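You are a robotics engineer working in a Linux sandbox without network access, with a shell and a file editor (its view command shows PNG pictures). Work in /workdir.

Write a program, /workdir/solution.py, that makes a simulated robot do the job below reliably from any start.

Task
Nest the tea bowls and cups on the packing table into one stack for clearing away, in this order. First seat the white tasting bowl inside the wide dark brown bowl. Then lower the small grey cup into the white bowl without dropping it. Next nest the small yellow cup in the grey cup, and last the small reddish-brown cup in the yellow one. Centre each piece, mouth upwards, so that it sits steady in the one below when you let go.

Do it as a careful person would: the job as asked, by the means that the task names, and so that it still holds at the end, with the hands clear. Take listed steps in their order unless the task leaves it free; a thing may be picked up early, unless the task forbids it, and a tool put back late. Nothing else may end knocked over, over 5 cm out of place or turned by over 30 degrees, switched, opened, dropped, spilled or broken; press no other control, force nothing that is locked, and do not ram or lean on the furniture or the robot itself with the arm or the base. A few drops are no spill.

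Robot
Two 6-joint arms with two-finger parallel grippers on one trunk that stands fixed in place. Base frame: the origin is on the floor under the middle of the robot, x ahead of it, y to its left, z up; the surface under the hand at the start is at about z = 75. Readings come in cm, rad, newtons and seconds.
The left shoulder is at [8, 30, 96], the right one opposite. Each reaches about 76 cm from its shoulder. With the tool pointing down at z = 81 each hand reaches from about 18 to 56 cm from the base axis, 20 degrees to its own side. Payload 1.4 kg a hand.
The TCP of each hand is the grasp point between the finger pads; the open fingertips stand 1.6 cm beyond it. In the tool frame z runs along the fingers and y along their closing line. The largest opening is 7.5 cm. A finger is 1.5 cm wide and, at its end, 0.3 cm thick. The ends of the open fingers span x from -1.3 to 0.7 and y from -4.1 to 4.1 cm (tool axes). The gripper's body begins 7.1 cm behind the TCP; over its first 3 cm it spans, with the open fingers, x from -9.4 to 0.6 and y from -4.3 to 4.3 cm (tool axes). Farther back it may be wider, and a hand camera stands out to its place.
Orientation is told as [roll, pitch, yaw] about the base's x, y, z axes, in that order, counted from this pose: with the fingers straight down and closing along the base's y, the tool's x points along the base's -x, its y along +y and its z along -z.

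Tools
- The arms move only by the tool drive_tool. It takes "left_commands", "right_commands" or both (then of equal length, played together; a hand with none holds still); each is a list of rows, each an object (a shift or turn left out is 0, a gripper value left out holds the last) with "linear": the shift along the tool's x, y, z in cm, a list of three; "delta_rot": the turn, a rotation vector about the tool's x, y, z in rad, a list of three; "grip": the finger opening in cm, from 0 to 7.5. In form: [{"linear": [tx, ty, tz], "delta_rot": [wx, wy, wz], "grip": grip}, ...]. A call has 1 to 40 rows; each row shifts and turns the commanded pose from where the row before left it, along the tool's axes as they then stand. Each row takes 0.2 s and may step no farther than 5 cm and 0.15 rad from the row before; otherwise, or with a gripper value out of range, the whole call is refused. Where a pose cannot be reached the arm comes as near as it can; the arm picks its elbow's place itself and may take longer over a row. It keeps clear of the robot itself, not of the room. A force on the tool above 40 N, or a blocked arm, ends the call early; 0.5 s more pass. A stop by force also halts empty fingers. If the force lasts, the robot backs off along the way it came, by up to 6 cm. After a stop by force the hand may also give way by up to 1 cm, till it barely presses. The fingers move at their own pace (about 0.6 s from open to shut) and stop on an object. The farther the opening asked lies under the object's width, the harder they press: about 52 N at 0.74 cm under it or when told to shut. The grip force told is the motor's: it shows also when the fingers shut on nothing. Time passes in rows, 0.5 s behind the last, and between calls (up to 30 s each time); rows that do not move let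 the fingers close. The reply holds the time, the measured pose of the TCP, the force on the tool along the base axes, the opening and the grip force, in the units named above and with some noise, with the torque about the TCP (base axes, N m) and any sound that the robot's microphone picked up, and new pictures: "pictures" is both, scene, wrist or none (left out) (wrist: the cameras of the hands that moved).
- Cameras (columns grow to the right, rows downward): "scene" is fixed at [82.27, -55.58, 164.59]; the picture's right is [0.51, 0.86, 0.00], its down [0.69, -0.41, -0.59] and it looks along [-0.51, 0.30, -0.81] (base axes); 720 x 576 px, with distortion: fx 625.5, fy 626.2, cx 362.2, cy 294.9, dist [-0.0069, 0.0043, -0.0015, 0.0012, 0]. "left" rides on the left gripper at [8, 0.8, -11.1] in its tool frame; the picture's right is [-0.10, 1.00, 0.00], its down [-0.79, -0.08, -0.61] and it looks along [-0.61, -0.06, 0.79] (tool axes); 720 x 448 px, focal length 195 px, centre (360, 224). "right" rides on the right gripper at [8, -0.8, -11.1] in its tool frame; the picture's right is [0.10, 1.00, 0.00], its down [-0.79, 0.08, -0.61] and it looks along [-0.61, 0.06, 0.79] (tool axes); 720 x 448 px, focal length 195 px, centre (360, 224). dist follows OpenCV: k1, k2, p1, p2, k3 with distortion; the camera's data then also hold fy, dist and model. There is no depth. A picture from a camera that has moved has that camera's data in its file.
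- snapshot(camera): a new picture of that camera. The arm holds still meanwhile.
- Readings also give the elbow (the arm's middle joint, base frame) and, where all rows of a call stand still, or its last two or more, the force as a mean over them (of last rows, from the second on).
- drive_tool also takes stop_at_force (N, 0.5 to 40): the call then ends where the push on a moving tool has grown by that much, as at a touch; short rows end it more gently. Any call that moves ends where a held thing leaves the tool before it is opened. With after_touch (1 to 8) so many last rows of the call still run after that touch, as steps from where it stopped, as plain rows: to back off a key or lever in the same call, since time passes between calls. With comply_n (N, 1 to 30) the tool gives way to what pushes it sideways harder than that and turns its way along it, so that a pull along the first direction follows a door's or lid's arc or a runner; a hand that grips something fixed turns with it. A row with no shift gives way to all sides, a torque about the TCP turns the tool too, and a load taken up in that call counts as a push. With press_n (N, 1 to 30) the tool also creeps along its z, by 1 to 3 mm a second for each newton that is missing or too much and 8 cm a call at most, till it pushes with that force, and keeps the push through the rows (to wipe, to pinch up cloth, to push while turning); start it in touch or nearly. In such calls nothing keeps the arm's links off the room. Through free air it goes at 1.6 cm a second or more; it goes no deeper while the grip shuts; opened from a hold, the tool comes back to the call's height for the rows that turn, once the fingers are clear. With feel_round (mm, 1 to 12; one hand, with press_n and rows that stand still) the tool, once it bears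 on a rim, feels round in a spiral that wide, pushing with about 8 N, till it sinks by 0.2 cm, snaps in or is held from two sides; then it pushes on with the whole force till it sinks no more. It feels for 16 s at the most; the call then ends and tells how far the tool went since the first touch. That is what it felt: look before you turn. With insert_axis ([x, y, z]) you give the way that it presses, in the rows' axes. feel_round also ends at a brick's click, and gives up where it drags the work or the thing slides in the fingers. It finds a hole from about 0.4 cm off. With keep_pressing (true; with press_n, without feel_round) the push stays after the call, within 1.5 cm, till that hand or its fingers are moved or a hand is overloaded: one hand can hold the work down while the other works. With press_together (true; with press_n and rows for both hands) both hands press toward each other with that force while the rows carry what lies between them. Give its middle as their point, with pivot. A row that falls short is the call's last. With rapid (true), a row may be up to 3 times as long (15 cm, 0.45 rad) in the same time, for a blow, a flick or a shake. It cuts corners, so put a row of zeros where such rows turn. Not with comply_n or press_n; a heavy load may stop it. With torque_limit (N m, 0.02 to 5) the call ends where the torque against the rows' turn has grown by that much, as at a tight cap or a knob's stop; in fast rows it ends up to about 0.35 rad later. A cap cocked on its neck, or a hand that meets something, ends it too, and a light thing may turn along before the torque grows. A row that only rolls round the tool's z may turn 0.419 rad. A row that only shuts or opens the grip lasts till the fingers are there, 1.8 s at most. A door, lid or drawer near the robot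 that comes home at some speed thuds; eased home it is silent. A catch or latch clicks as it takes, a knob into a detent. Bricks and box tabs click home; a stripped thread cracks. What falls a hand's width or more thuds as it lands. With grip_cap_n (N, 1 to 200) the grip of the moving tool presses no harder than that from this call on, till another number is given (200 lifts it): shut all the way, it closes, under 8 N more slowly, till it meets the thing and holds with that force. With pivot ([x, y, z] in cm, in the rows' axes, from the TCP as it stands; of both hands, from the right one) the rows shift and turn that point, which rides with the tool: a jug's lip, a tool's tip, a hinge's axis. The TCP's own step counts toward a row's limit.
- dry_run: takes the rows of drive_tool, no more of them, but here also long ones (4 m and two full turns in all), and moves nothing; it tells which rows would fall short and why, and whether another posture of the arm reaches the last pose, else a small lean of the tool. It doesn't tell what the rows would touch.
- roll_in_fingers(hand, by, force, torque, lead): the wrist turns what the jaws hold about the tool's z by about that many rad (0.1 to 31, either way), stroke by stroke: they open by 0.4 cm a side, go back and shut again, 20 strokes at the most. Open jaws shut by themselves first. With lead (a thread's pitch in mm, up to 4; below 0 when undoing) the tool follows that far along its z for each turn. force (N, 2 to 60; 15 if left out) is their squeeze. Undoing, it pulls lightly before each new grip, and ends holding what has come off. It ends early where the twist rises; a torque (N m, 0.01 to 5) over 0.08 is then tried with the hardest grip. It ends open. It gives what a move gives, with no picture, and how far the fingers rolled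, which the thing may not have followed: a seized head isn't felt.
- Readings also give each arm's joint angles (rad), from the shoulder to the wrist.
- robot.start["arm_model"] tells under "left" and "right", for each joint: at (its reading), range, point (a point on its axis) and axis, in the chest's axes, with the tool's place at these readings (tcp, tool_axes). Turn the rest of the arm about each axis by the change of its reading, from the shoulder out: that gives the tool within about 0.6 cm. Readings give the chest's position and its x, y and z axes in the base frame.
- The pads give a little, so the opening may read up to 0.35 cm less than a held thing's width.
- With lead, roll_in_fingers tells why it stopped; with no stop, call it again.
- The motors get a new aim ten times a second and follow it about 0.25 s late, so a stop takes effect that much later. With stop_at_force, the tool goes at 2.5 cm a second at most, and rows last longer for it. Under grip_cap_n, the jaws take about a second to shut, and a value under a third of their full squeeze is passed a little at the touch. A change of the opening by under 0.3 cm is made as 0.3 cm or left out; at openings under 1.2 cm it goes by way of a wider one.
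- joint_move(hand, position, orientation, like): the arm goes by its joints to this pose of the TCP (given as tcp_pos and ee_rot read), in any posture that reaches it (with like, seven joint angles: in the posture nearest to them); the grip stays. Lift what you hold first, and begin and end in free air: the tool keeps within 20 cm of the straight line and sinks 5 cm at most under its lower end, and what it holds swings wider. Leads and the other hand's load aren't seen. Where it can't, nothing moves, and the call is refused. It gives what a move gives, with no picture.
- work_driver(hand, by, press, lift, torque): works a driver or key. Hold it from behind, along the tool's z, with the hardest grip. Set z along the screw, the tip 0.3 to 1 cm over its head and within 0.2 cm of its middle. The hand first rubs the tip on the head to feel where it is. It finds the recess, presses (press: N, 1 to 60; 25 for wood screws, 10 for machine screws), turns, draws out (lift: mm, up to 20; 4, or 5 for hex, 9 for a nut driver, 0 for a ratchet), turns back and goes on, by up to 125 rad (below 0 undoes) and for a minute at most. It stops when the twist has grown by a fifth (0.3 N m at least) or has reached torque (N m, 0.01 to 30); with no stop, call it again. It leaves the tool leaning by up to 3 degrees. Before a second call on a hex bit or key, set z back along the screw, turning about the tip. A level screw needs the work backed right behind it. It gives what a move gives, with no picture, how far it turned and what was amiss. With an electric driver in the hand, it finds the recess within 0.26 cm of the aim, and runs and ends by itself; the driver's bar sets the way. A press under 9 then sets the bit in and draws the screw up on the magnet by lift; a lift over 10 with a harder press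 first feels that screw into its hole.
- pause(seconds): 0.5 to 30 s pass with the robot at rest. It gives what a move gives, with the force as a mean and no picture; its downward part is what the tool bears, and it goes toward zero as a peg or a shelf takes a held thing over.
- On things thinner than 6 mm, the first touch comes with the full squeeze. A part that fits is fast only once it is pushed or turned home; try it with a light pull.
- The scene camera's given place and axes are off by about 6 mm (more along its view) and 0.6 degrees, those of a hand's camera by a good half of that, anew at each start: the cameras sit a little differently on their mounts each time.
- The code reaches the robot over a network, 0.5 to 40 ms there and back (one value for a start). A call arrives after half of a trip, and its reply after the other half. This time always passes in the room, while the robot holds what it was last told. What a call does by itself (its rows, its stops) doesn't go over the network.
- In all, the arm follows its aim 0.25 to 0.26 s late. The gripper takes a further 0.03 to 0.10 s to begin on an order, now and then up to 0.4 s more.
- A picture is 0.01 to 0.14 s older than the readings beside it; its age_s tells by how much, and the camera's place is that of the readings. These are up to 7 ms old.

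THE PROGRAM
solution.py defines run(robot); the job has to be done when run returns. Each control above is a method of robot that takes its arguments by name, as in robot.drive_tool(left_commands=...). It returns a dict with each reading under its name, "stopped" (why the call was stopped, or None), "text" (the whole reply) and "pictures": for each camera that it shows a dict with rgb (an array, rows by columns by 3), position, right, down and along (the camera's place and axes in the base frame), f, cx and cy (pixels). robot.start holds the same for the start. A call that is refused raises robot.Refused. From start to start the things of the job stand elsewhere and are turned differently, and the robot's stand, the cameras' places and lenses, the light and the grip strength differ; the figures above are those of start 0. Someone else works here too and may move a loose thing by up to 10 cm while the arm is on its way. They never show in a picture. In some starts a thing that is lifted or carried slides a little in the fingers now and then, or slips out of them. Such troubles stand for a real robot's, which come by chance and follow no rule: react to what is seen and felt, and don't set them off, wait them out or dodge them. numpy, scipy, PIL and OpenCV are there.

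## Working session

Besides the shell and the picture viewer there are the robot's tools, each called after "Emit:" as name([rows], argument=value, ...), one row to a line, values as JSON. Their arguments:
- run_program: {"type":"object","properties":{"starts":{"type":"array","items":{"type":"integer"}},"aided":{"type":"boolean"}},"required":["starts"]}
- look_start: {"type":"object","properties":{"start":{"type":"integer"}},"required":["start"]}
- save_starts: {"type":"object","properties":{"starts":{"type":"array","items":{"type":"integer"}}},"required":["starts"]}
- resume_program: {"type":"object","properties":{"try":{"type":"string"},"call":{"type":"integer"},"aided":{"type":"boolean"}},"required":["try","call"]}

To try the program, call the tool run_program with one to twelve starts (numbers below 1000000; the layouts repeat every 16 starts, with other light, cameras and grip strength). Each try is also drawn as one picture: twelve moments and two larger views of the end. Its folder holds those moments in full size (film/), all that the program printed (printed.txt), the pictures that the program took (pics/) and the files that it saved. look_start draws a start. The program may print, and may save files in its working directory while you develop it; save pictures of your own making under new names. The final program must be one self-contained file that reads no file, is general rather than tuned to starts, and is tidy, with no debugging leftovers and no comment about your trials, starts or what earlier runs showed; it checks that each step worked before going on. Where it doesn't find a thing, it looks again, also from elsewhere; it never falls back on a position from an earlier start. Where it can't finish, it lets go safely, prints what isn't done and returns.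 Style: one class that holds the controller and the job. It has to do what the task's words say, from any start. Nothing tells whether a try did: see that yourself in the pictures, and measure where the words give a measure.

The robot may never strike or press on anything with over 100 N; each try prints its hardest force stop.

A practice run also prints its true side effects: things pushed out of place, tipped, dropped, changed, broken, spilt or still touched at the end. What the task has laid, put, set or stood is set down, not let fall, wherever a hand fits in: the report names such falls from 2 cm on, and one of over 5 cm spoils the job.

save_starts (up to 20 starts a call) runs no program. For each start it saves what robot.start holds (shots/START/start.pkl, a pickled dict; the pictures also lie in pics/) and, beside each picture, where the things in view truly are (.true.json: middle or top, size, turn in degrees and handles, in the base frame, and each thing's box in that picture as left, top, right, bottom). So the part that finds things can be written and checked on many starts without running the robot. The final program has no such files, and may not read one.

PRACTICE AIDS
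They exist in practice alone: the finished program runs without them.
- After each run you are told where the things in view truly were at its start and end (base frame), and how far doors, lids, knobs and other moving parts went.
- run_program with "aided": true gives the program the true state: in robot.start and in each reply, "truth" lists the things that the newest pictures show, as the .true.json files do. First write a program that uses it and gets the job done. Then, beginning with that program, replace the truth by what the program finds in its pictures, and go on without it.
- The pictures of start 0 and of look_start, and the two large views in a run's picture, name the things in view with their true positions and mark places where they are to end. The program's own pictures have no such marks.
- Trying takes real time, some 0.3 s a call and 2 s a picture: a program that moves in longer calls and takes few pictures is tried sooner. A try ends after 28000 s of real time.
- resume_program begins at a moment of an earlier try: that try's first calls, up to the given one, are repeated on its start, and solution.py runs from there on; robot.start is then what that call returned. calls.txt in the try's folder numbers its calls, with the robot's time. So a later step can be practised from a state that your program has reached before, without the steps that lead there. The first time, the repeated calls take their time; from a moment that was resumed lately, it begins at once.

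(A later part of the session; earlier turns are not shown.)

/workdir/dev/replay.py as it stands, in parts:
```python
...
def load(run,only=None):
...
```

View /workdir/tmp/s.png

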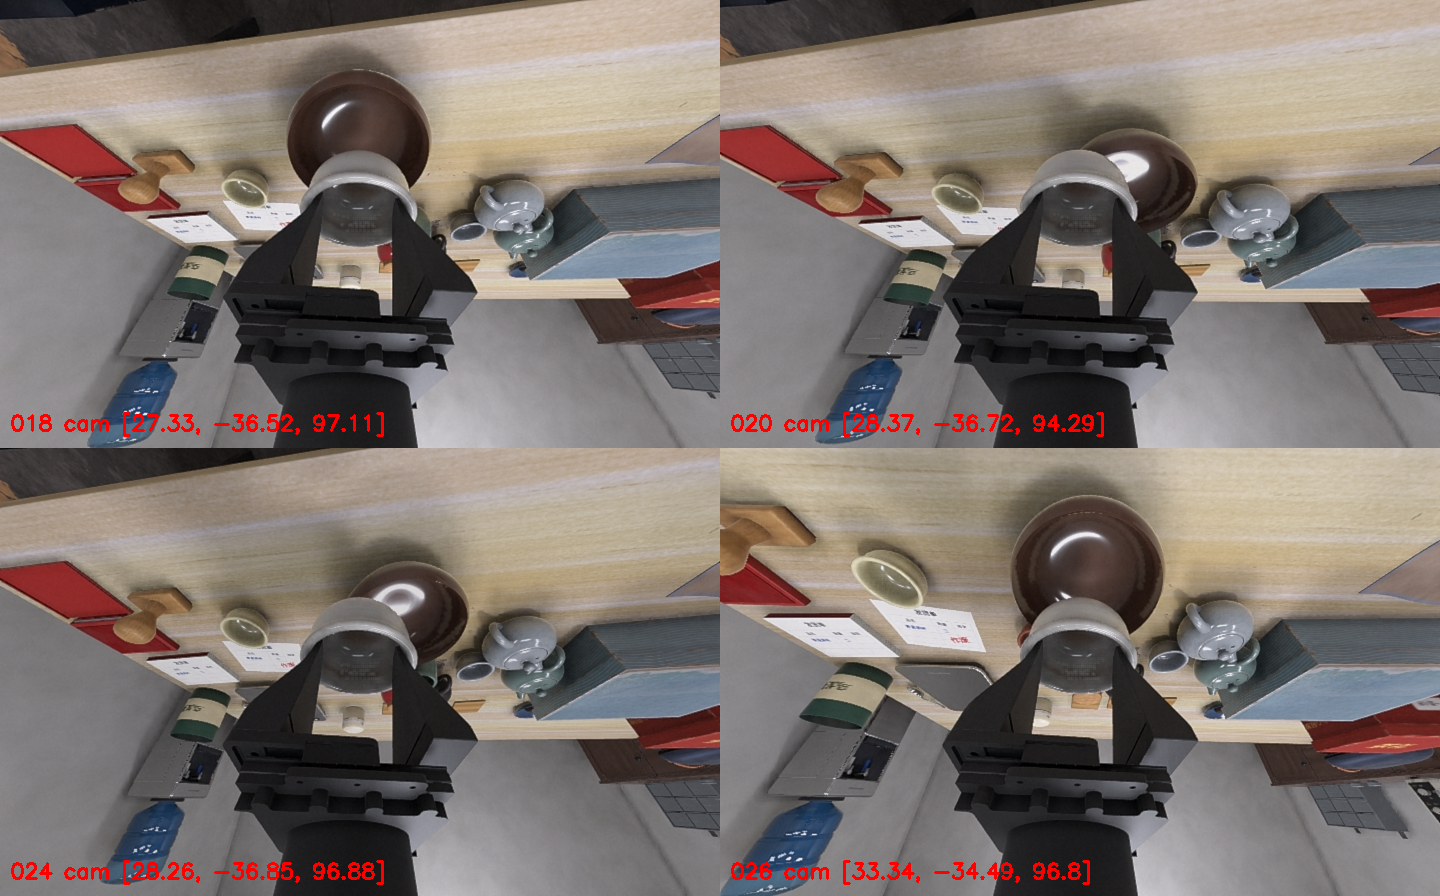

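Emit:
run_program(starts=[400009,410010,420013,430015,440008,450011,460012,470014,480004,490009,500010,510013], aided=false)

```text
start 400009: the program ran to its end; ended at 228 s after 116 calls; force stops 0; side effects: none; picture: runs/035_start400009/film.png
truly, at the start (base frame, cm): tasting bowl middle [38.4, -12.4, 77.3], turned 0.0 degrees; slop bowl middle [41.6, -39.7, 78.1], turned -1.0 degrees; tea cup middle [58.8, -20.6, 76.7], turned 90.0 degrees; tea cup middle [41.0, -54.5, 76.7], turned 53.0 degrees; tea cup middle [56.2, -45.1, 76.7], turned 13.0 degrees; display turntable plug middle [37.0, 49.0, 85.0], turned 90.0 degrees; display turntable cord middle [40.6, 44.8, 76.6]; turntable plate middle [53.5, 37.0, 79.0], turned to -0.0 degrees (shut 0.0, open 360.0); tea cloth middle [41.9, 11.4, 75.1], its own corners [[48.0, -0.8, 75.1], [51.4, 20.6, 75.1], [36.4, 23.2, 75.1], [33.0, 1.8, 75.2]], 100% lying open; display turntable middle [54.8, 37.0, 76.7], turned 90.0 degrees; teapot lid middle [52.5, -17.0, 81.0], turned 122.0 degrees; tea jar middle [56.7, -31.3, 78.3], turned 90.0 degrees; teapot middle [51.9, -17.7, 77.8], turned 52.0 degrees; cork stopper middle [64.1, -33.3, 81.6], turned 90.0 degrees; turntable key middle [63.0, 37.0, 77.5], slid to -0.0 (shut 0.0, open 0.2); rubber stamp middle [42.0, -65.0, 78.9], turned 90.0 degrees
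truly, at the end (base frame, cm): tasting bowl middle [41.6, -39.5, 77.9], turned -39.0 degrees; slop bowl middle [41.6, -39.7, 78.1], turned -1.0 degrees; tea cup middle [41.6, -39.6, 77.8], turned 65.0 degrees; tea cup middle [41.7, -39.6, 79.8], turned 73.0 degrees; tea cup middle [41.6, -39.5, 81.8], turned 3.0 degrees; display turntable plug middle [37.0, 49.0, 85.0], turned 90.0 degrees; teapot lid middle [52.5, -17.0, 81.0], turned 122.0 degrees; display turntable cord middle [40.6, 44.8, 76.6]; tea jar middle [56.7, -31.3, 78.3], turned 90.0 degrees; teapot middle [51.9, -17.7, 77.8], turned 52.0 degrees; turntable plate middle [53.5, 37.0, 79.0], turned to -0.0 degrees (shut 0.0, open 360.0); tea cloth middle [41.9, 11.4, 75.1], its own corners [[48.0, -0.8, 75.1], [51.4, 20.6, 75.1], [36.4, 23.2, 75.1], [33.0, 1.8, 75.2]], 100% lying open; cork stopper middle [64.1, -33.3, 81.6], turned 90.0 degrees; display turntable middle [54.8, 37.0, 76.7], turned 90.0 degrees; tea caddy middle [64.1, -33.3, 78.2], turned 90.0 degrees; clay teapot lid middle [66.9, -26.2, 80.7], turned 90.0 degrees
truly, parts that move: turntable plate turns from 0 (shut) to 360 (open) degrees: -0 at the start, -0 to -0 on the way, -0 at the end; turntable key slides from 0 (shut) to 2 (open) mm: -0 at the start, -0 to -0 on the way, -0 at the end; ink pad lid turns from 0 (shut) to 180 (open) degrees: 180 at the start, 180 to 180 on the way, 180 at the end; dial turns from 0 (shut) to 355 (open) degrees: 0 at the start, 0 to 0 on the way, 0 at the end; tea scale tare button slides from 0 (shut) to 2 (open) mm: -0 at the start, -0 to -0 on the way, -0 at the end
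The white bowl is 0.2 cm off centre, +0.1 cm above its seat and tilted by 0 degrees.
The grey cup is 0.2 cm off centre, -0.2 cm above its seat and tilted by 1 degrees.
The yellow cup is 0.1 cm off centre, +0.1 cm above its seat and tilted by 1 degrees.
The reddish-brown cup is 0.3 cm off centre, +0.1 cm above its seat and tilted by 1 degrees.
The stack is complete.

start 410010: the program ran to its end; ended at 207 s after 102 calls; force stops 0; side effects: none; picture: runs/035_start410010/film.png
truly, at the start (base frame, cm): tasting bowl middle [39.0, -15.0, 77.3], turned 90.0 degrees; slop bowl middle [40.7, -36.3, 78.1], turned 83.0 degrees; tea cup middle [58.8, -20.6, 76.7], turned 90.0 degrees; tea cup middle [43.8, -52.3, 76.7], turned -25.0 degrees; tea cup middle [56.9, -42.4, 76.7], turned -27.0 degrees; display turntable plug middle [37.0, 49.0, 85.0], turned 90.0 degrees; display turntable cord middle [40.6, 44.8, 76.6]; turntable plate middle [53.5, 37.0, 79.0], turned to -0.0 degrees (shut 0.0, open 360.0); tea cloth middle [41.9, 11.4, 75.1], its own corners [[48.0, -0.8, 75.1], [51.4, 20.6, 75.1], [36.4, 23.2, 75.1], [33.0, 1.8, 75.2]], 100% lying open; display turntable middle [54.8, 37.0, 76.7], turned 90.0 degrees; teapot lid middle [52.5, -17.0, 81.0], turned 122.0 degrees; teapot middle [51.9, -17.7, 77.8], turned 52.0 degrees; tea jar middle [56.7, -31.3, 78.3], turned 90.0 degrees; cork stopper middle [64.1, -33.3, 81.6], turned 90.0 degrees; teapot lid middle [60.2, -10.9, 81.2], turned 162.0 degrees; worn gift box lid middle [60.7, 5.3, 82.0], turned 92.0 degrees
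truly, at the end (base frame, cm): tasting bowl middle [40.8, -36.3, 77.9], turned 62.0 degrees; slop bowl middle [40.7, -36.3, 78.1], turned 83.0 degrees; tea cup middle [40.8, -36.4, 77.8], turned 67.0 degrees; tea cup middle [40.8, -36.4, 79.8], turned -4.0 degrees; tea cup middle [40.7, -36.4, 81.9], turned -23.0 degrees; display turntable plug middle [37.0, 49.0, 85.0], turned 90.0 degrees; teapot lid middle [52.5, -17.0, 81.0], turned 122.0 degrees; display turntable cord middle [40.6, 44.8, 76.6]; tea jar middle [56.7, -31.3, 78.3], turned 90.0 degrees; teapot middle [51.9, -17.7, 77.8], turned 51.0 degrees; turntable plate middle [53.5, 37.0, 79.0], turned to -0.0 degrees (shut 0.0, open 360.0); tea cloth middle [41.9, 11.4, 75.1], its own corners [[48.0, -0.8, 75.1], [51.4, 20.6, 75.1], [36.4, 23.2, 75.1], [33.0, 1.8, 75.2]], 100% lying open; display turntable middle [54.8, 37.0, 76.7], turned 90.0 degrees; cork stopper middle [64.1, -33.3, 81.6], turned 90.0 degrees; tea caddy middle [64.1, -33.3, 78.2], turned 90.0 degrees; clay teapot lid middle [66.9, -26.2, 80.7], turned 90.0 degrees
truly, parts that move: turntable plate turns from 0 (shut) to 360 (open) degrees: -0 at the start, -0 to -0 on the way, -0 at the end; ink pad lid turns from 0 (shut) to 180 (open) degrees: 180 at the start, 180 to 180 on the way, 180 at the end; dial turns from 0 (shut) to 355 (open) degrees: 0 at the start, 0 to 0 on the way, 0 at the end
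The white bowl is 0.0 cm off centre, -0.1 cm above its seat and tilted by 1 degrees.
The grey cup is 0.2 cm off centre, -0.0 cm above its seat and tilted by 1 degrees.
The yellow cup is 0.1 cm off centre, +0.0 cm above its seat and tilted by 2 degrees.
The reddish-brown cup is 0.2 cm off centre, +0.2 cm above its seat and tilted by 1 degrees.
The stack is complete.

start 420013: the program ran to its end; ended at 204 s after 98 calls; force stops 0; side effects: none; picture: runs/035_start420013/film.png
truly, at the start (base frame, cm): tasting bowl middle [38.9, -9.6, 77.3], turned 80.0 degrees; slop bowl middle [39.1, -36.1, 78.1], turned 159.0 degrees; tea cup middle [58.8, -20.6, 76.7], turned 90.0 degrees; tea cup middle [38.6, -51.4, 76.7], turned 5.0 degrees; tea cup middle [55.9, -44.7, 76.7], turned -158.0 degrees; display turntable plug middle [37.0, 49.0, 85.0], turned 90.0 degrees; display turntable cord middle [40.6, 44.7, 76.6]; turntable plate middle [53.5, 37.0, 79.0], turned to -0.0 degrees (shut 0.0, open 360.0); tea cloth middle [41.9, 11.3, 75.1], its own corners [[48.0, -0.9, 75.1], [51.4, 20.6, 75.1], [36.4, 23.2, 75.1], [33.0, 1.8, 75.2]], 100% lying open; display turntable middle [54.8, 37.0, 76.7], turned 90.0 degrees; teapot lid middle [52.5, -17.0, 81.0], turned 122.0 degrees; tea jar middle [56.7, -31.3, 78.3], turned 90.0 degrees; teapot middle [51.9, -17.7, 77.8], turned 52.0 degrees; cork stopper middle [64.1, -33.3, 81.6], turned 90.0 degrees; rubber stamp middle [42.0, -65.0, 78.9], turned 90.0 degrees; tea caddy middle [64.1, -33.3, 78.2], turned 90.0 degrees
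truly, at the end (base frame, cm): tasting bowl middle [38.9, -36.2, 77.9], turned 35.0 degrees; slop bowl middle [39.1, -36.1, 78.1], turned 159.0 degrees; tea cup middle [38.9, -36.1, 77.8], turned 68.0 degrees; tea cup middle [39.0, -36.1, 79.8], turned 29.0 degrees; tea cup middle [38.9, -36.1, 81.8], turned -153.0 degrees; display turntable plug middle [37.0, 49.0, 85.0], turned 90.0 degrees; teapot lid middle [52.5, -17.0, 81.0], turned 122.0 degrees; display turntable cord middle [40.6, 44.7, 76.6]; tea jar middle [56.7, -31.3, 78.3], turned 90.0 degrees; teapot middle [51.9, -17.7, 77.8], turned 51.0 degrees; turntable plate middle [53.5, 37.0, 79.0], turned to -0.0 degrees (shut 0.0, open 360.0); tea cloth middle [41.9, 11.3, 75.1], its own corners [[48.0, -0.9, 75.1], [51.4, 20.6, 75.1], [36.4, 23.2, 75.1], [33.0, 1.8, 75.2]], 100% lying open; cork stopper middle [64.1, -33.3, 81.6], turned 90.0 degrees; display turntable middle [54.8, 37.0, 76.7], turned 90.0 degrees; tea caddy middle [64.1, -33.3, 78.2], turned 90.0 degrees; clay teapot lid middle [66.9, -26.3, 80.7], turned 90.0 degrees
truly, parts that move: turntable plate turns from 0 (shut) to 360 (open) degrees: -0 at the start, -0 to -0 on the way, -0 at the end; ink pad lid turns from 0 (shut) to 180 (open) degrees: 180 at the start, 180 to 180 on the way, 180 at the end; dial turns from 0 (shut) to 355 (open) degrees: 0 at the start, 0 to 0 on the way, 0 at the end
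The white bowl is 0.1 cm off centre, -0.1 cm above its seat and tilted by 1 degrees.
The grey cup is 0.2 cm off centre, -0.2 cm above its seat and tilted by 1 degrees.
The yellow cup is 0.0 cm off centre, +0.1 cm above its seat and tilted by 3 degrees.
The reddish-brown cup is 0.2 cm off centre, +0.1 cm above its seat and tilted by 1 degrees.
The stack is complete.

start 430015: the program ran to its end; ended at 203 s after 100 calls; force stops 0; side effects: none; picture: runs/035_start430015/film.png
truly, at the start (base frame, cm): tasting bowl middle [39.0, -15.0, 77.3], turned 90.0 degrees; slop bowl middle [41.9, -34.7, 78.1], turned 92.0 degrees; tea cup middle [58.8, -20.6, 76.7], turned 90.0 degrees; tea cup middle [42.1, -50.3, 76.7], turned 109.0 degrees; tea cup middle [56.9, -42.9, 76.7], turned 125.0 degrees; display turntable plug middle [37.0, 49.0, 85.0], turned 90.0 degrees; display turntable cord middle [40.6, 44.7, 76.6]; turntable plate middle [53.5, 37.0, 79.0], turned to -0.0 degrees (shut 0.0, open 360.0); teapot lid middle [52.5, -17.0, 81.0], turned 122.0 degrees; tea cloth middle [41.9, 11.3, 75.1], its own corners [[48.0, -0.9, 75.1], [51.4, 20.6, 75.1], [36.4, 23.2, 75.1], [33.0, 1.8, 75.2]], 100% lying open; display turntable middle [54.8, 37.0, 76.7], turned 90.0 degrees; tea jar middle [56.7, -31.3, 78.3], turned 90.0 degrees; teapot middle [51.9, -17.7, 77.8], turned 52.0 degrees; cork stopper middle [64.1, -33.3, 81.6], turned 90.0 degrees; tea caddy middle [64.1, -33.3, 78.2], turned 90.0 degrees; teapot lid middle [60.2, -11.0, 81.2], turned 162.0 degrees
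truly, at the end (base frame, cm): tasting bowl middle [41.9, -34.6, 77.9], turned 57.0 degrees; slop bowl middle [41.9, -34.7, 78.1], turned 92.0 degrees; tea cup middle [41.8, -34.5, 77.8], turned 73.0 degrees; tea cup middle [41.8, -34.5, 79.7], turned 132.0 degrees; tea cup middle [41.8, -34.5, 81.6], turned 131.0 degrees; display turntable plug middle [37.0, 49.0, 85.0], turned 90.0 degrees; teapot lid middle [52.5, -17.0, 81.0], turned 122.0 degrees; tea jar middle [56.7, -31.3, 78.3], turned 90.0 degrees; teapot middle [51.9, -17.7, 77.8], turned 51.0 degrees; turntable plate middle [53.5, 37.0, 79.0], turned to -0.0 degrees (shut 0.0, open 360.0); tea cloth middle [41.9, 11.3, 75.1], its own corners [[48.0, -0.9, 75.1], [51.4, 20.6, 75.1], [36.4, 23.2, 75.1], [33.0, 1.8, 75.2]], 100% lying open; cork stopper middle [64.1, -33.3, 81.6], turned 90.0 degrees; display turntable middle [54.8, 37.0, 76.7], turned 90.0 degrees; tea caddy middle [64.1, -33.3, 78.2], turned 90.0 degrees; clay teapot lid middle [66.9, -26.3, 80.7], turned 90.0 degrees; teapot lid middle [60.2, -11.0, 81.2], turned 162.0 degrees
truly, parts that move: turntable plate turns from 0 (shut) to 360 (open) degrees: -0 at the start, -0 to -0 on the way, -0 at the end; ink pad lid turns from 0 (shut) to 180 (open) degrees: 180 at the start, 180 to 180 on the way, 180 at the end; dial turns from 0 (shut) to 355 (open) degrees: 0 at the start, 0 to 0 on the way, 0 at the end
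The white bowl is 0.1 cm off centre, -0.2 cm above its seat and tilted by 1 degrees.
The grey cup is 0.3 cm off centre, +0.0 cm above its seat and tilted by 2 degrees.
The yellow cup is 0.0 cm off centre, -0.1 cm above its seat and tilted by 3 degrees.
The reddish-brown cup is 0.2 cm off centre, +0.1 cm above its seat and tilted by 1 degrees.
The stack is complete.

start 440008: the program ran to its end; ended at 204 s after 100 calls; force stops 0; side effects: none; picture: runs/035_start440008/film.png
truly, at the start (base frame, cm): tasting bowl middle [43.4, -6.6, 77.3], turned 170.0 degrees; slop bowl middle [47.7, -37.1, 78.1], turned -87.0 degrees; tea cup middle [63.8, -20.6, 76.7], turned 90.0 degrees; tea cup middle [43.8, -50.5, 76.7], turned -140.0 degrees; tea cup middle [61.3, -44.9, 76.7], turned -176.0 degrees; display turntable plug middle [42.0, 49.0, 85.0], turned 90.0 degrees; display turntable cord middle [45.6, 44.8, 76.6]; tea cloth middle [46.9, 11.4, 75.1], its own corners [[53.0, -0.8, 75.1], [56.4, 20.6, 75.1], [41.4, 23.2, 75.1], [38.0, 1.8, 75.2]], 100% lying open; turntable plate middle [58.5, 37.0, 79.0], turned to -0.0 degrees (shut 0.0, open 360.0); display turntable middle [59.8, 37.0, 76.7], turned 90.0 degrees; teapot lid middle [57.5, -17.0, 81.0], turned 122.0 degrees; rubber stamp middle [47.0, -65.0, 78.9], turned 90.0 degrees; turntable key middle [68.0, 37.0, 77.5], slid to -0.0 (shut 0.0, open 0.2); tea jar middle [61.7, -31.3, 78.3], turned 90.0 degrees; teapot middle [56.9, -17.7, 77.8], turned 52.0 degrees
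truly, at the end (base frame, cm): tasting bowl middle [47.7, -37.1, 77.9], turned 128.0 degrees; slop bowl middle [47.7, -37.1, 78.1], turned -87.0 degrees; tea cup middle [47.6, -37.1, 77.8], turned 73.0 degrees; tea cup middle [47.6, -37.0, 79.8], turned -122.0 degrees; tea cup middle [47.5, -37.1, 81.9], turned -172.0 degrees; display turntable plug middle [42.0, 49.0, 85.0], turned 90.0 degrees; display turntable cord middle [45.6, 44.8, 76.6]; teapot lid middle [57.5, -17.0, 81.0], turned 122.0 degrees; tea jar middle [61.7, -31.3, 78.3], turned 90.0 degrees; teapot middle [56.9, -17.7, 77.8], turned 51.0 degrees; tea cloth middle [46.9, 11.4, 75.1], its own corners [[53.0, -0.8, 75.1], [56.4, 20.6, 75.1], [41.4, 23.2, 75.1], [38.0, 1.8, 75.2]], 100% lying open; turntable plate middle [58.5, 37.0, 79.0], turned to -0.0 degrees (shut 0.0, open 360.0); display turntable middle [59.8, 37.0, 76.7], turned 90.0 degrees; cork stopper middle [69.1, -33.3, 81.6], turned 90.0 degrees; tea caddy middle [69.1, -33.3, 78.2], turned 90.0 degrees; rubber stamp middle [47.0, -65.0, 78.9], turned 90.0 degrees
truly, parts that move: turntable plate turns from 0 (shut) to 360 (open) degrees: -0 at the start, -0 to -0 on the way, -0 at the end; turntable key slides from 0 (shut) to 2 (open) mm: -0 at the start, -0 to -0 on the way, -0 at the end; ink pad lid turns from 0 (shut) to 180 (open) degrees: 180 at the start, 180 to 180 on the way, 180 at the end; dial turns from 0 (shut) to 355 (open) degrees: 0 at the start, 0 to 0 on the way, 0 at the end
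The white bowl is 0.0 cm off centre, -0.1 cm above its seat and tilted by 0 degrees.
The grey cup is 0.1 cm off centre, -0.1 cm above its seat and tilted by 2 degrees.
The yellow cup is 0.1 cm off centre, +0.0 cm above its seat and tilted by 3 degrees.
The reddish-brown cup is 0.3 cm off centre, +0.2 cm above its seat and tilted by 1 degrees.
The stack is complete.

start 450011: the program ran to its end; ended at 204 s after 100 calls; force stops 0; side effects: none; picture: runs/035_start450011/film.png
truly, at the start (base frame, cm): tasting bowl middle [38.0, -7.1, 77.3], turned 113.0 degrees; slop bowl middle [40.1, -38.3, 78.1], turned 75.0 degrees; tea cup middle [58.8, -20.6, 76.7], turned 90.0 degrees; tea cup middle [46.4, -55.3, 76.7], turned -58.0 degrees; tea cup middle [55.2, -40.8, 76.7], turned -157.0 degrees; display turntable plug middle [37.0, 49.0, 85.0], turned 90.0 degrees; display turntable cord middle [40.6, 44.7, 76.6]; turntable plate middle [53.5, 37.0, 79.0], turned to -0.0 degrees (shut 0.0, open 360.0); tea cloth middle [41.9, 11.3, 75.1], its own corners [[48.0, -0.9, 75.1], [51.4, 20.6, 75.1], [36.4, 23.2, 75.1], [33.0, 1.8, 75.2]], 100% lying open; display turntable middle [54.8, 37.0, 76.7], turned 90.0 degrees; teapot lid middle [52.5, -17.0, 81.0], turned 122.0 degrees; tea jar middle [56.7, -31.3, 78.3], turned 90.0 degrees; teapot middle [51.9, -17.7, 77.8], turned 52.0 degrees; cork stopper middle [64.1, -33.3, 81.6], turned 90.0 degrees; turntable key middle [63.0, 37.0, 77.5], slid to -0.0 (shut 0.0, open 0.2); rubber stamp middle [42.0, -65.0, 78.9], turned 90.0 degrees
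truly, at the end (base frame, cm): tasting bowl middle [40.2, -38.3, 77.9], turned 63.0 degrees; slop bowl middle [40.1, -38.3, 78.1], turned 75.0 degrees; tea cup middle [40.1, -38.2, 77.8], turned 67.0 degrees; tea cup middle [40.1, -38.1, 79.8], turned -39.0 degrees; tea cup middle [40.1, -38.2, 81.7], turned -159.0 degrees; display turntable plug middle [37.0, 49.0, 85.0], turned 90.0 degrees; teapot lid middle [52.5, -17.0, 81.0], turned 122.0 degrees; display turntable cord middle [40.6, 44.7, 76.6]; tea jar middle [56.7, -31.3, 78.3], turned 90.0 degrees; teapot middle [51.9, -17.7, 77.8], turned 52.0 degrees; turntable plate middle [53.5, 37.0, 79.0], turned to -0.0 degrees (shut 0.0, open 360.0); tea cloth middle [41.9, 11.3, 75.1], its own corners [[48.0, -0.9, 75.1], [51.4, 20.6, 75.1], [36.4, 23.2, 75.1], [33.0, 1.8, 75.2]], 100% lying open; cork stopper middle [64.1, -33.3, 81.6], turned 90.0 degrees; display turntable middle [54.8, 37.0, 76.7], turned 90.0 degrees; tea caddy middle [64.1, -33.3, 78.2], turned 90.0 degrees; clay teapot lid middle [66.9, -26.3, 80.7], turned 90.0 degrees
truly, parts that move: turntable plate turns from 0 (shut) to 360 (open) degrees: -0 at the start, -0 to -0 on the way, -0 at the end; turntable key slides from 0 (shut) to 2 (open) mm: -0 at the start, -0 to -0 on the way, -0 at the end; ink pad lid turns from 0 (shut) to 180 (open) degrees: 180 at the start, 180 to 180 on the way, 180 at the end; dial turns from 0 (shut) to 355 (open) degrees: 0 at the start, 0 to 0 on the way, 0 at the end
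The white bowl is 0.0 cm off centre, -0.1 cm above its seat and tilted by 1 degrees.
The grey cup is 0.1 cm off centre, -0.0 cm above its seat and tilted by 2 degrees.
The yellow cup is 0.1 cm off centre, +0.1 cm above its seat and tilted by 2 degrees.
The reddish-brown cup is 0.1 cm off centre, +0.0 cm above its seat and tilted by 0 degrees.
The stack is complete.

start 460012: the program ran to its end; ended at 208 s after 105 calls; force stops 0; side effects: none; picture: runs/035_start460012/film.png
truly, at the start (base frame, cm): tasting bowl middle [39.2, -13.9, 77.3], turned 95.0 degrees; slop bowl middle [38.6, -42.5, 78.1], turned 159.0 degrees; tea cup middle [58.8, -25.6, 76.7], turned 90.0 degrees; tea cup middle [40.1, -56.4, 76.7], turned -2.0 degrees; tea cup middle [55.9, -48.1, 76.7], turned 68.0 degrees; display turntable plug middle [37.0, 44.0, 85.0], turned 90.0 degrees; display turntable cord middle [40.6, 39.8, 76.6]; turntable plate middle [53.5, 32.0, 79.0], turned to -0.0 degrees (shut 0.0, open 360.0); display turntable middle [54.8, 32.0, 76.7], turned 90.0 degrees; tea cloth middle [41.9, 6.4, 75.1], its own corners [[48.0, -5.8, 75.1], [51.4, 15.6, 75.1], [36.4, 18.2, 75.1], [33.0, -3.2, 75.2]], 100% lying open; teapot lid middle [52.5, -22.0, 81.0], turned 122.0 degrees; teapot middle [51.9, -22.7, 77.8], turned 52.0 degrees; kettle base plug middle [37.0, 66.0, 85.0], turned 90.0 degrees; tea jar middle [56.7, -36.3, 78.3], turned 90.0 degrees; cork stopper middle [64.1, -38.3, 81.6], turned 90.0 degrees; rubber stamp middle [42.0, -70.0, 78.9], turned 90.0 degrees
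truly, at the end (base frame, cm): tasting bowl middle [38.3, -42.3, 77.9], turned 45.0 degrees; slop bowl middle [38.6, -42.5, 78.1], turned 159.0 degrees; tea cup middle [38.2, -42.3, 77.8], turned 63.0 degrees; tea cup middle [38.2, -42.3, 79.8], turned 14.0 degrees; tea cup middle [38.2, -42.4, 81.8], turned 67.0 degrees; display turntable plug middle [37.0, 44.0, 85.0], turned 90.0 degrees; teapot lid middle [52.5, -22.0, 81.0], turned 122.0 degrees; teapot middle [51.9, -22.7, 77.8], turned 51.0 degrees; tea jar middle [56.7, -36.3, 78.3], turned 90.0 degrees; turntable plate middle [53.5, 32.0, 79.0], turned to -0.0 degrees (shut 0.0, open 360.0); display turntable middle [54.8, 32.0, 76.7], turned 90.0 degrees; cork stopper middle [64.1, -38.3, 81.6], turned 90.0 degrees; teapot lid middle [60.2, -15.9, 81.2], turned 162.0 degrees; teapot middle [59.2, -16.0, 77.9], turned 3.0 degrees; tea caddy middle [64.1, -38.3, 78.2], turned 90.0 degrees; tea cloth middle [41.9, 6.4, 75.1], its own corners [[48.0, -5.8, 75.1], [51.4, 15.6, 75.1], [36.4, 18.2, 75.1], [33.0, -3.2, 75.2]], 100% lying open
truly, parts that move: turntable plate turns from 0 (shut) to 360 (open) degrees: -0 at the start, -0 to -0 on the way, -0 at the end; ink pad lid turns from 0 (shut) to 180 (open) degrees: 180 at the start, 180 to 180 on the way, 180 at the end; dial turns from 0 (shut) to 355 (open) degrees: 0 at the start, 0 to 0 on the way, 0 at the end
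The white bowl is 0.3 cm off centre, -0.1 cm above its seat and tilted by 0 degrees.
The grey cup is 0.2 cm off centre, -0.1 cm above its seat and tilted by 1 degrees.
The yellow cup is 0.0 cm off centre, +0.1 cm above its seat and tilted by 2 degrees.
The reddish-brown cup is 0.1 cm off centre, +0.1 cm above its seat and tilted by 2 degrees.
The stack is complete.

start 470014: the program ran to its end; ended at 217 s after 109 calls; force stops 0; side effects: none; picture: runs/035_start470014/film.png
truly, at the start (base frame, cm): tasting bowl middle [38.6, -24.3, 77.3], turned -96.0 degrees; slop bowl middle [44.2, -41.3, 78.1], turned -3.0 degrees; tea cup middle [58.8, -20.6, 76.7], turned 90.0 degrees; tea cup middle [38.3, -54.3, 76.7], turned -82.0 degrees; tea cup middle [56.6, -43.7, 76.7], turned 12.0 degrees; display turntable plug middle [37.0, 49.0, 85.0], turned 90.0 degrees; display turntable cord middle [40.6, 44.8, 76.6]; turntable plate middle [53.5, 37.0, 79.0], turned to -0.0 degrees (shut 0.0, open 360.0); tea cloth middle [41.9, 11.4, 75.1], its own corners [[48.0, -0.8, 75.1], [51.4, 20.6, 75.1], [36.4, 23.2, 75.1], [33.0, 1.8, 75.2]], 100% lying open; display turntable middle [54.8, 37.0, 76.7], turned 90.0 degrees; teapot lid middle [52.5, -17.0, 81.0], turned 122.0 degrees; tea jar middle [56.7, -31.3, 78.3], turned 90.0 degrees; teapot middle [51.9, -17.7, 77.8], turned 52.0 degrees; rubber stamp middle [42.0, -65.0, 78.9], turned 90.0 degrees; worn gift box lid middle [60.7, 5.3, 82.0], turned 92.0 degrees; cork stopper middle [64.1, -33.3, 81.6], turned 90.0 degrees
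truly, at the end (base frame, cm): tasting bowl middle [45.1, -34.1, 77.9], turned -113.0 degrees; slop bowl middle [45.3, -34.2, 78.1], turned -1.0 degrees; tea cup middle [45.1, -34.1, 77.8], turned 74.0 degrees; tea cup middle [45.1, -34.1, 79.8], turned -52.0 degrees; tea cup middle [45.1, -34.0, 81.8], turned 20.0 degrees; display turntable plug middle [37.0, 49.0, 85.0], turned 90.0 degrees; teapot lid middle [52.5, -17.0, 81.0], turned 122.0 degrees; display turntable cord middle [40.6, 44.8, 76.6]; tea jar middle [56.7, -31.3, 78.3], turned 90.0 degrees; teapot middle [51.9, -17.7, 77.8], turned 51.0 degrees; turntable plate middle [53.5, 37.0, 79.0], turned to -0.0 degrees (shut 0.0, open 360.0); tea cloth middle [41.9, 11.4, 75.1], its own corners [[48.0, -0.8, 75.1], [51.4, 20.6, 75.1], [36.4, 23.2, 75.1], [33.0, 1.8, 75.2]], 100% lying open; display turntable middle [54.8, 37.0, 76.7], turned 90.0 degrees; cork stopper middle [64.1, -33.3, 81.6], turned 90.0 degrees; tea caddy middle [64.1, -33.3, 78.2], turned 90.0 degrees; clay teapot lid middle [66.9, -26.2, 80.7], turned 90.0 degrees
truly, parts that move: turntable plate turns from 0 (shut) to 360 (open) degrees: -0 at the start, -0 to -0 on the way, -0 at the end; ink pad lid turns from 0 (shut) to 180 (open) degrees: 180 at the start, 180 to 180 on the way, 180 at the end; dial turns from 0 (shut) to 355 (open) degrees: 0 at the start, 0 to 0 on the way, 0 at the end
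The white bowl is 0.2 cm off centre, -0.1 cm above its seat and tilted by 1 degrees.
The grey cup is 0.1 cm off centre, -0.1 cm above its seat and tilted by 1 degrees.
The yellow cup is 0.0 cm off centre, -0.0 cm above its seat and tilted by 2 degrees.
The reddish-brown cup is 0.2 cm off centre, +0.2 cm above its seat and tilted by 3 degrees.
The stack is complete.

start 480004: the program ran to its end; ended at 216 s after 106 calls; force stops 0; side effects: none; picture: runs/035_start480004/film.png
truly, at the start (base frame, cm): tasting bowl middle [38.2, -14.4, 77.3], turned 26.0 degrees; slop bowl middle [39.0, -38.8, 78.1], turned -3.0 degrees; tea cup middle [58.8, -25.6, 76.7], turned 90.0 degrees; tea cup middle [39.7, -55.8, 76.7], turned 152.0 degrees; tea cup middle [55.5, -49.5, 76.7], turned -55.0 degrees; display turntable plug middle [37.0, 44.0, 85.0], turned 90.0 degrees; display turntable cord middle [40.6, 39.8, 76.6]; turntable plate middle [53.5, 32.0, 79.0], turned to -0.0 degrees (shut 0.0, open 360.0); display turntable middle [54.8, 32.0, 76.7], turned 90.0 degrees; tea cloth middle [41.9, 6.4, 75.1], its own corners [[48.0, -5.8, 75.1], [51.4, 15.6, 75.1], [36.4, 18.2, 75.1], [33.0, -3.2, 75.2]], 100% lying open; teapot lid middle [52.5, -22.0, 81.0], turned 122.0 degrees; teapot middle [51.9, -22.7, 77.8], turned 52.0 degrees; kettle base plug middle [37.0, 66.0, 85.0], turned 90.0 degrees; turntable key middle [63.0, 32.0, 77.5], slid to -0.0 (shut 0.0, open 0.2); tea jar middle [56.7, -36.3, 78.3], turned 90.0 degrees; rubber stamp middle [42.0, -70.0, 78.9], turned 90.0 degrees
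truly, at the end (base frame, cm): tasting bowl middle [39.1, -38.8, 77.9], turned -8.0 degrees; slop bowl middle [39.0, -38.8, 78.1], turned -3.0 degrees; tea cup middle [39.2, -38.7, 77.8], turned 70.0 degrees; tea cup middle [39.2, -38.7, 79.8], turned 174.0 degrees; tea cup middle [39.3, -38.7, 81.9], turned -49.0 degrees; display turntable plug middle [37.0, 44.0, 85.0], turned 90.0 degrees; teapot lid middle [52.5, -22.0, 81.0], turned 122.0 degrees; display turntable cord middle [40.6, 39.8, 76.6]; teapot middle [51.9, -22.7, 77.8], turned 52.0 degrees; tea jar middle [56.7, -36.3, 78.3], turned 90.0 degrees; turntable plate middle [53.5, 32.0, 79.0], turned to -0.0 degrees (shut 0.0, open 360.0); display turntable middle [54.8, 32.0, 76.7], turned 90.0 degrees; cork stopper middle [64.1, -38.3, 81.6], turned 90.0 degrees; teapot lid middle [60.2, -15.9, 81.2], turned 162.0 degrees; teapot middle [59.2, -16.0, 77.9], turned 3.0 degrees; tea cloth middle [41.9, 6.4, 75.1], its own corners [[48.0, -5.8, 75.1], [51.4, 15.6, 75.1], [36.4, 18.2, 75.1], [33.0, -3.2, 75.2]], 100% lying open
truly, parts that move: turntable plate turns from 0 (shut) to 360 (open) degrees: -0 at the start, -0 to -0 on the way, -0 at the end; turntable key slides from 0 (shut) to 2 (open) mm: -0 at the start, -0 to -0 on the way, -0 at the end; ink pad lid turns from 0 (shut) to 180 (open) degrees: 180 at the start, 180 to 180 on the way, 180 at the end; dial turns from 0 (shut) to 355 (open) degrees: 0 at the start, 0 to 0 on the way, 0 at the end
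The white bowl is 0.0 cm off centre, +0.0 cm above its seat and tilted by 1 degrees.
The grey cup is 0.2 cm off centre, -0.1 cm above its seat and tilted by 2 degrees.
The yellow cup is 0.0 cm off centre, +0.1 cm above its seat and tilted by 2 degrees.
The reddish-brown cup is 0.2 cm off centre, +0.2 cm above its seat and tilted by 2 degrees.
The stack is complete.

start 490009: the program ran to its end; ended at 285 s after 136 calls; force stops 0; side effects: none; picture: runs/035_start490009/film.png
truly, at the start (base frame, cm): tasting bowl middle [38.4, -12.4, 77.3], turned 0.0 degrees; slop bowl middle [41.6, -39.7, 78.1], turned -1.0 degrees; tea cup middle [58.8, -20.6, 76.7], turned 90.0 degrees; tea cup middle [41.0, -54.5, 76.7], turned 53.0 degrees; tea cup middle [56.2, -45.1, 76.7], turned 13.0 degrees; display turntable plug middle [37.0, 49.0, 85.0], turned 90.0 degrees; display turntable cord middle [40.6, 44.7, 76.6]; turntable plate middle [53.5, 37.0, 79.0], turned to -0.0 degrees (shut 0.0, open 360.0); tea cloth middle [41.9, 11.3, 75.1], its own corners [[48.0, -0.9, 75.1], [51.4, 20.6, 75.1], [36.4, 23.2, 75.1], [33.0, 1.8, 75.2]], 100% lying open; display turntable middle [54.8, 37.0, 76.7], turned 90.0 degrees; tea jar middle [56.7, -31.3, 78.3], turned 90.0 degrees; teapot lid middle [52.5, -17.0, 81.0], turned 122.0 degrees; teapot middle [51.9, -17.7, 77.8], turned 52.0 degrees; rubber stamp middle [42.0, -65.0, 78.9], turned 90.0 degrees; cork stopper middle [64.1, -33.3, 81.6], turned 90.0 degrees; tea caddy middle [64.1, -33.3, 78.2], turned 90.0 degrees
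truly, at the end (base frame, cm): tasting bowl middle [41.7, -39.8, 77.9], turned -28.0 degrees; slop bowl middle [41.6, -39.7, 78.1], turned -1.0 degrees; tea cup middle [41.6, -39.6, 77.8], turned 65.0 degrees; tea cup middle [41.6, -39.6, 79.7], turned 65.0 degrees; tea cup middle [41.7, -39.3, 81.9], turned 4.0 degrees; display turntable plug middle [37.0, 49.0, 85.0], turned 90.0 degrees; teapot lid middle [52.5, -17.0, 81.0], turned 122.0 degrees; display turntable cord middle [40.6, 44.7, 76.6]; tea jar middle [56.7, -31.3, 78.3], turned 90.0 degrees; teapot middle [51.9, -17.7, 77.8], turned 51.0 degrees; turntable plate middle [53.5, 37.0, 79.0], turned to -0.0 degrees (shut 0.0, open 360.0); tea cloth middle [41.9, 11.3, 75.1], its own corners [[48.0, -0.9, 75.1], [51.4, 20.6, 75.1], [36.4, 23.2, 75.1], [33.0, 1.8, 75.2]], 100% lying open; cork stopper middle [64.1, -33.3, 81.6], turned 90.0 degrees; display turntable middle [54.8, 37.0, 76.7], turned 90.0 degrees; tea caddy middle [64.1, -33.3, 78.2], turned 90.0 degrees; clay teapot lid middle [66.9, -26.3, 80.7], turned 90.0 degrees
truly, parts that move: turntable plate turns from 0 (shut) to 360 (open) degrees: -0 at the start, -0 to -0 on the way, -0 at the end; ink pad lid turns from 0 (shut) to 180 (open) degrees: 180 at the start, 180 to 180 on the way, 180 at the end; dial turns from 0 (shut) to 355 (open) degrees: 0 at the start, 0 to 0 on the way, 0 at the end
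The white bowl is 0.1 cm off centre, -0.0 cm above its seat and tilted by 0 degrees.
The grey cup is 0.1 cm off centre, -0.1 cm above its seat and tilted by 1 degrees.
The yellow cup is 0.0 cm off centre, +0.1 cm above its seat and tilted by 3 degrees.
Stopped: the reddish-brown cup is not to be seen standing upright. Not nested: reddish-brown cup.

start 500010: the program ran to its end; ended at 220 s after 108 calls; force stops 0; side effects: none; picture: runs/035_start500010/film.png
truly, at the start (base frame, cm): tasting bowl middle [39.0, -15.0, 77.3], turned 90.0 degrees; slop bowl middle [40.7, -36.3, 78.1], turned 83.0 degrees; tea cup middle [58.8, -20.6, 76.7], turned 90.0 degrees; tea cup middle [43.8, -52.3, 76.7], turned -25.0 degrees; tea cup middle [56.9, -42.4, 76.7], turned -27.0 degrees; display turntable plug middle [37.0, 49.0, 85.0], turned 90.0 degrees; display turntable cord middle [40.6, 44.7, 76.6]; turntable plate middle [53.5, 37.0, 79.0], turned to -0.0 degrees (shut 0.0, open 360.0); tea cloth middle [41.9, 11.3, 75.1], its own corners [[48.0, -0.9, 75.1], [51.4, 20.6, 75.1], [36.4, 23.2, 75.1], [33.0, 1.8, 75.2]], 100% lying open; display turntable middle [54.8, 37.0, 76.7], turned 90.0 degrees; teapot lid middle [52.5, -17.0, 81.0], turned 122.0 degrees; tea jar middle [56.7, -31.3, 78.3], turned 90.0 degrees; teapot middle [51.9, -17.7, 77.8], turned 52.0 degrees; cork stopper middle [64.1, -33.3, 81.6], turned 90.0 degrees; rubber stamp middle [42.0, -65.0, 78.9], turned 90.0 degrees; tea caddy middle [64.1, -33.3, 78.2], turned 90.0 degrees
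truly, at the end (base frame, cm): tasting bowl middle [40.3, -36.0, 77.9], turned 55.0 degrees; slop bowl middle [40.7, -36.3, 78.1], turned 83.0 degrees; tea cup middle [40.3, -35.8, 77.8], turned 76.0 degrees; tea cup middle [40.3, -35.8, 79.8], turned 3.0 degrees; tea cup middle [40.3, -35.8, 81.8], turned -24.0 degrees; display turntable plug middle [37.0, 49.0, 85.0], turned 90.0 degrees; teapot lid middle [52.5, -17.0, 81.0], turned 122.0 degrees; tea jar middle [56.7, -31.3, 78.3], turned 90.0 degrees; teapot middle [51.9, -17.7, 77.8], turned 52.0 degrees; display turntable cord middle [40.6, 44.7, 76.6]; cork stopper middle [64.1, -33.3, 81.6], turned 90.0 degrees; turntable plate middle [53.5, 37.0, 79.0], turned to -0.0 degrees (shut 0.0, open 360.0); tea cloth middle [41.9, 11.3, 75.1], its own corners [[48.0, -0.9, 75.1], [51.4, 20.6, 75.1], [36.4, 23.2, 75.1], [33.0, 1.8, 75.2]], 100% lying open; tea caddy middle [64.1, -33.3, 78.2], turned 90.0 degrees; display turntable middle [54.8, 37.0, 76.7], turned 90.0 degrees; clay teapot lid middle [66.9, -26.3, 80.7], turned 90.0 degrees
truly, parts that move: turntable plate turns from 0 (shut) to 360 (open) degrees: -0 at the start, -0 to -0 on the way, -0 at the end; ink pad lid turns from 0 (shut) to 180 (open) degrees: 180 at the start, 180 to 180 on the way, 180 at the end; dial turns from 0 (shut) to 355 (open) degrees: 0 at the start, 0 to 0 on the way, 0 at the end
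The white bowl is 0.3 cm off centre, -0.1 cm above its seat and tilted by 1 degrees.
The grey cup is 0.2 cm off centre, -0.1 cm above its seat and tilted by 1 degrees.
The yellow cup is 0.1 cm off centre, +0.1 cm above its seat and tilted by 3 degrees.
The reddish-brown cup is 0.1 cm off centre, +0.0 cm above its seat and tilted by 2 degrees.
The stack is complete.

start 510013: the program ran to its end; ended at 214 s after 103 calls; force stops 0; side effects: none; picture: runs/035_start510013/film.png
truly, at the start (base frame, cm): tasting bowl middle [38.9, -9.6, 77.3], turned 80.0 degrees; slop bowl middle [39.1, -36.1, 78.1], turned 159.0 degrees; tea cup middle [58.8, -20.6, 76.7], turned 90.0 degrees; tea cup middle [38.6, -51.4, 76.7], turned 5.0 degrees; tea cup middle [55.9, -44.7, 76.7], turned -158.0 degrees; display turntable plug middle [37.0, 49.0, 85.0], turned 90.0 degrees; display turntable cord middle [40.6, 44.8, 76.6]; turntable plate middle [53.5, 37.0, 79.0], turned to -0.0 degrees (shut 0.0, open 360.0); tea cloth middle [41.9, 11.4, 75.1], its own corners [[48.0, -0.8, 75.1], [51.4, 20.6, 75.1], [36.4, 23.2, 75.1], [33.0, 1.8, 75.2]], 100% lying open; display turntable middle [54.8, 37.0, 76.7], turned 90.0 degrees; teapot lid middle [52.5, -17.0, 81.0], turned 122.0 degrees; tea jar middle [56.7, -31.3, 78.3], turned 90.0 degrees; teapot middle [51.9, -17.7, 77.8], turned 52.0 degrees; turntable key middle [63.0, 37.0, 77.5], slid to -0.0 (shut 0.0, open 0.2); rubber stamp middle [42.0, -65.0, 78.9], turned 90.0 degrees; cork stopper middle [64.1, -33.3, 81.6], turned 90.0 degrees
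truly, at the end (base frame, cm): tasting bowl middle [39.1, -36.1, 77.9], turned 36.0 degrees; slop bowl middle [39.1, -36.1, 78.1], turned 159.0 degrees; tea cup middle [38.9, -36.1, 77.8], turned 67.0 degrees; tea cup middle [38.9, -36.1, 79.8], turned 28.0 degrees; tea cup middle [38.9, -36.0, 81.7], turned -152.0 degrees; display turntable plug middle [37.0, 49.0, 85.0], turned 90.0 degrees; teapot lid middle [52.5, -17.0, 81.0], turned 122.0 degrees; display turntable cord middle [40.6, 44.8, 76.6]; tea jar middle [56.7, -31.3, 78.3], turned 90.0 degrees; teapot middle [51.9, -17.7, 77.8], turned 52.0 degrees; turntable plate middle [53.5, 37.0, 79.0], turned to -0.0 degrees (shut 0.0, open 360.0); tea cloth middle [41.9, 11.4, 75.1], its own corners [[48.0, -0.8, 75.1], [51.4, 20.6, 75.1], [36.4, 23.2, 75.1], [33.0, 1.8, 75.2]], 100% lying open; cork stopper middle [64.1, -33.3, 81.6], turned 90.0 degrees; display turntable middle [54.8, 37.0, 76.7], turned 90.0 degrees; tea caddy middle [64.1, -33.3, 78.2], turned 90.0 degrees; clay teapot lid middle [66.9, -26.2, 80.7], turned 90.0 degrees
truly, parts that move: turntable plate turns from 0 (shut) to 360 (open) degrees: -0 at the start, -0 to -0 on the way, -0 at the end; turntable key slides from 0 (shut) to 2 (open) mm: -0 at the start, -0 to -0 on the way, -0 at the end; ink pad lid turns from 0 (shut) to 180 (open) degrees: 180 at the start, 180 to 180 on the way, 180 at the end; dial turns from 0 (shut) to 355 (open) degrees: 0 at the start, 0 to 0 on the way, 0 at the end
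The white bowl is 0.1 cm off centre, -0.1 cm above its seat and tilted by 0 degrees.
The grey cup is 0.2 cm off centre, -0.1 cm above its seat and tilted by 1 degrees.
The yellow cup is 0.0 cm off centre, +0.0 cm above its seat and tilted by 2 degrees.
The reddish-brown cup is 0.1 cm off centre, +0.0 cm above its seat and tilted by 0 degrees.
The stack is complete.
```

```bash
cd /workdir; ls runs/035_start490009/pics | grep png | tr '\n' ' '; tail -55 runs/035_start490009/calls.txt | tr '\n' ';'
```

```text
000_left.png 000_right.png 000_scene.png 003_right.png 005_right.png 007_right.png 010_right.png 013_right.png 016_right.png 018_right.png 026_right.png 028_right.png 031_right.png 033_right.png 047_right.png 050_right.png 052_right.png 063_right.png 066_right.png 068_right.png 080_right.png 082_right.png 085_right.png 087_right.png 093_right.png 096_right.png 107_right.png 110_right.png 112_right.png 114_right.png 122_right.png 124_right.png 136_right.png 138_right.png 139_right.png 141_scene.png 143_right.png 144_scene.png 146_right.png 148_right.png 149_right.png 151_scene.png 153_right.png 154_scene.png 156_right.png 157_scene.png 159_right.png 160_scene.png 162_right.png 163_scene.png 82 165.5 s drive_tool;83 168.3 s drive_tool;84 169.8 s drive_tool;85 169.8 s snapshot;86 176.5 s drive_tool;87 176.6 s snapshot;88 179.5 s drive_tool;89 179.5 s snapshot;90 183.1 s drive_tool;91 183.1 s snapshot;92 185.8 s drive_tool;93 191.4 s drive_tool;94 194.9 s drive_tool;95 196.8 s drive_tool;96 203.3 s drive_tool;97 203.3 s snapshot;98 206.6 s drive_tool;99 206.6 s snapshot;100 209.9 s drive_tool;101 210.8 s drive_tool;102 211.8 s drive_tool;103 212.7 s drive_tool;104 213.6 s drive_tool;105 214.5 s drive_tool;106 215.6 s drive_tool;107 216.8 s drive_tool;108 219.3 s drive_tool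;109 221.0 s drive_tool;110 221.0 s snapshot;111 223.1 s drive_tool;112 223.1 s snapshot;113 226.0 s snapshot;114 227.8 s snapshot;115 232.8 s drive_tool;116 232.8 s snapshot;117 234.5 s snapshot;118 240.0 s drive_tool;119 240.0 s snapshot;120 245.3 s drive_tool;121 245.3 s snapshot;122 247.6 s snapshot;123 249.8 s snapshot;124 254.4 s drive_tool;125 254.4 s snapshot;126 256.8 s snapshot;127 263.0 s drive_tool;128 263.1 s snapshot;129 265.3 s snapshot;130 270.6 s drive_tool;131 270.6 s snapshot;132 272.9 s snapshot;133 279.1 s drive_tool;134 279.1 s snapshot;135 280.8 s snapshot;136 285.3 s drive_tool;
```

View /workdir/runs/035_start490009/film.png

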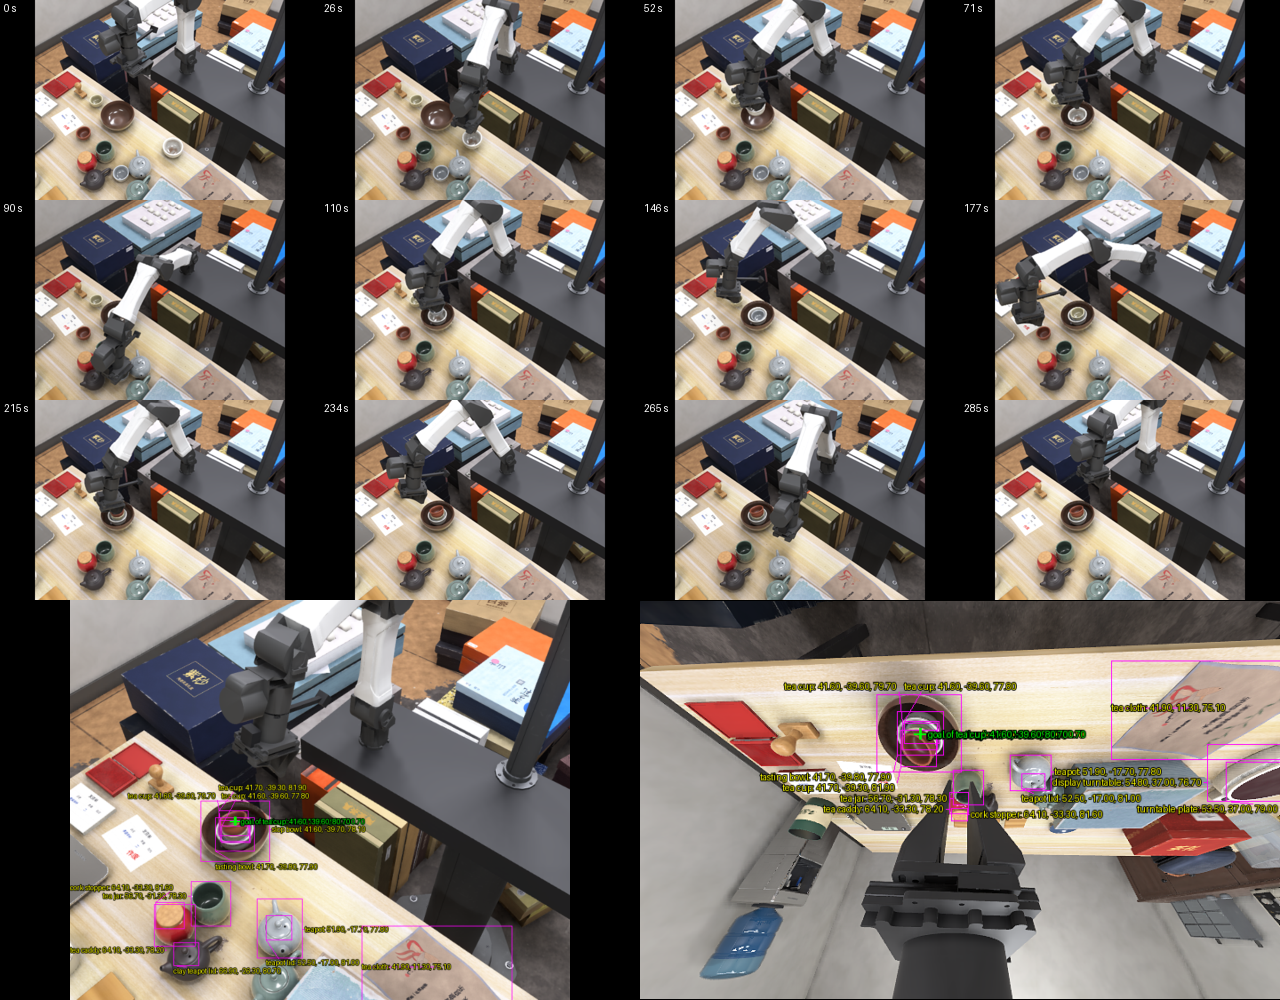

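Emit:
save_starts(starts=[490009])

```text
shots/490009: start.pkl, pics/000_scene.true.json, pics/000_right.true.json, pics/000_left.true.json
```

```bash
cd /workdir; python3 - <<'E'
import cv2,json,numpy as np
d='runs/035_start490009/pics/'
ims=[]
for k in('114','122','124','136','138','146'):
    im=cv2.imread(d+k+'_right.png'); p=json.load(open(d+k+'_right.json'))['position']
    im=cv2.resize(im[90:290,240:480],None,fx=2,fy=2,interpolation=cv2.INTER_CUBIC); cv2.putText(im,f'{k} cam {p}',(10,390),0,.6,(0,0,255),2); ims.append(im)
cv2.imwrite('tmp/s.png',np.vstack([np.hstack(ims[:3]),np.hstack(ims[3:])]))
E
```

```text
(no output)
```

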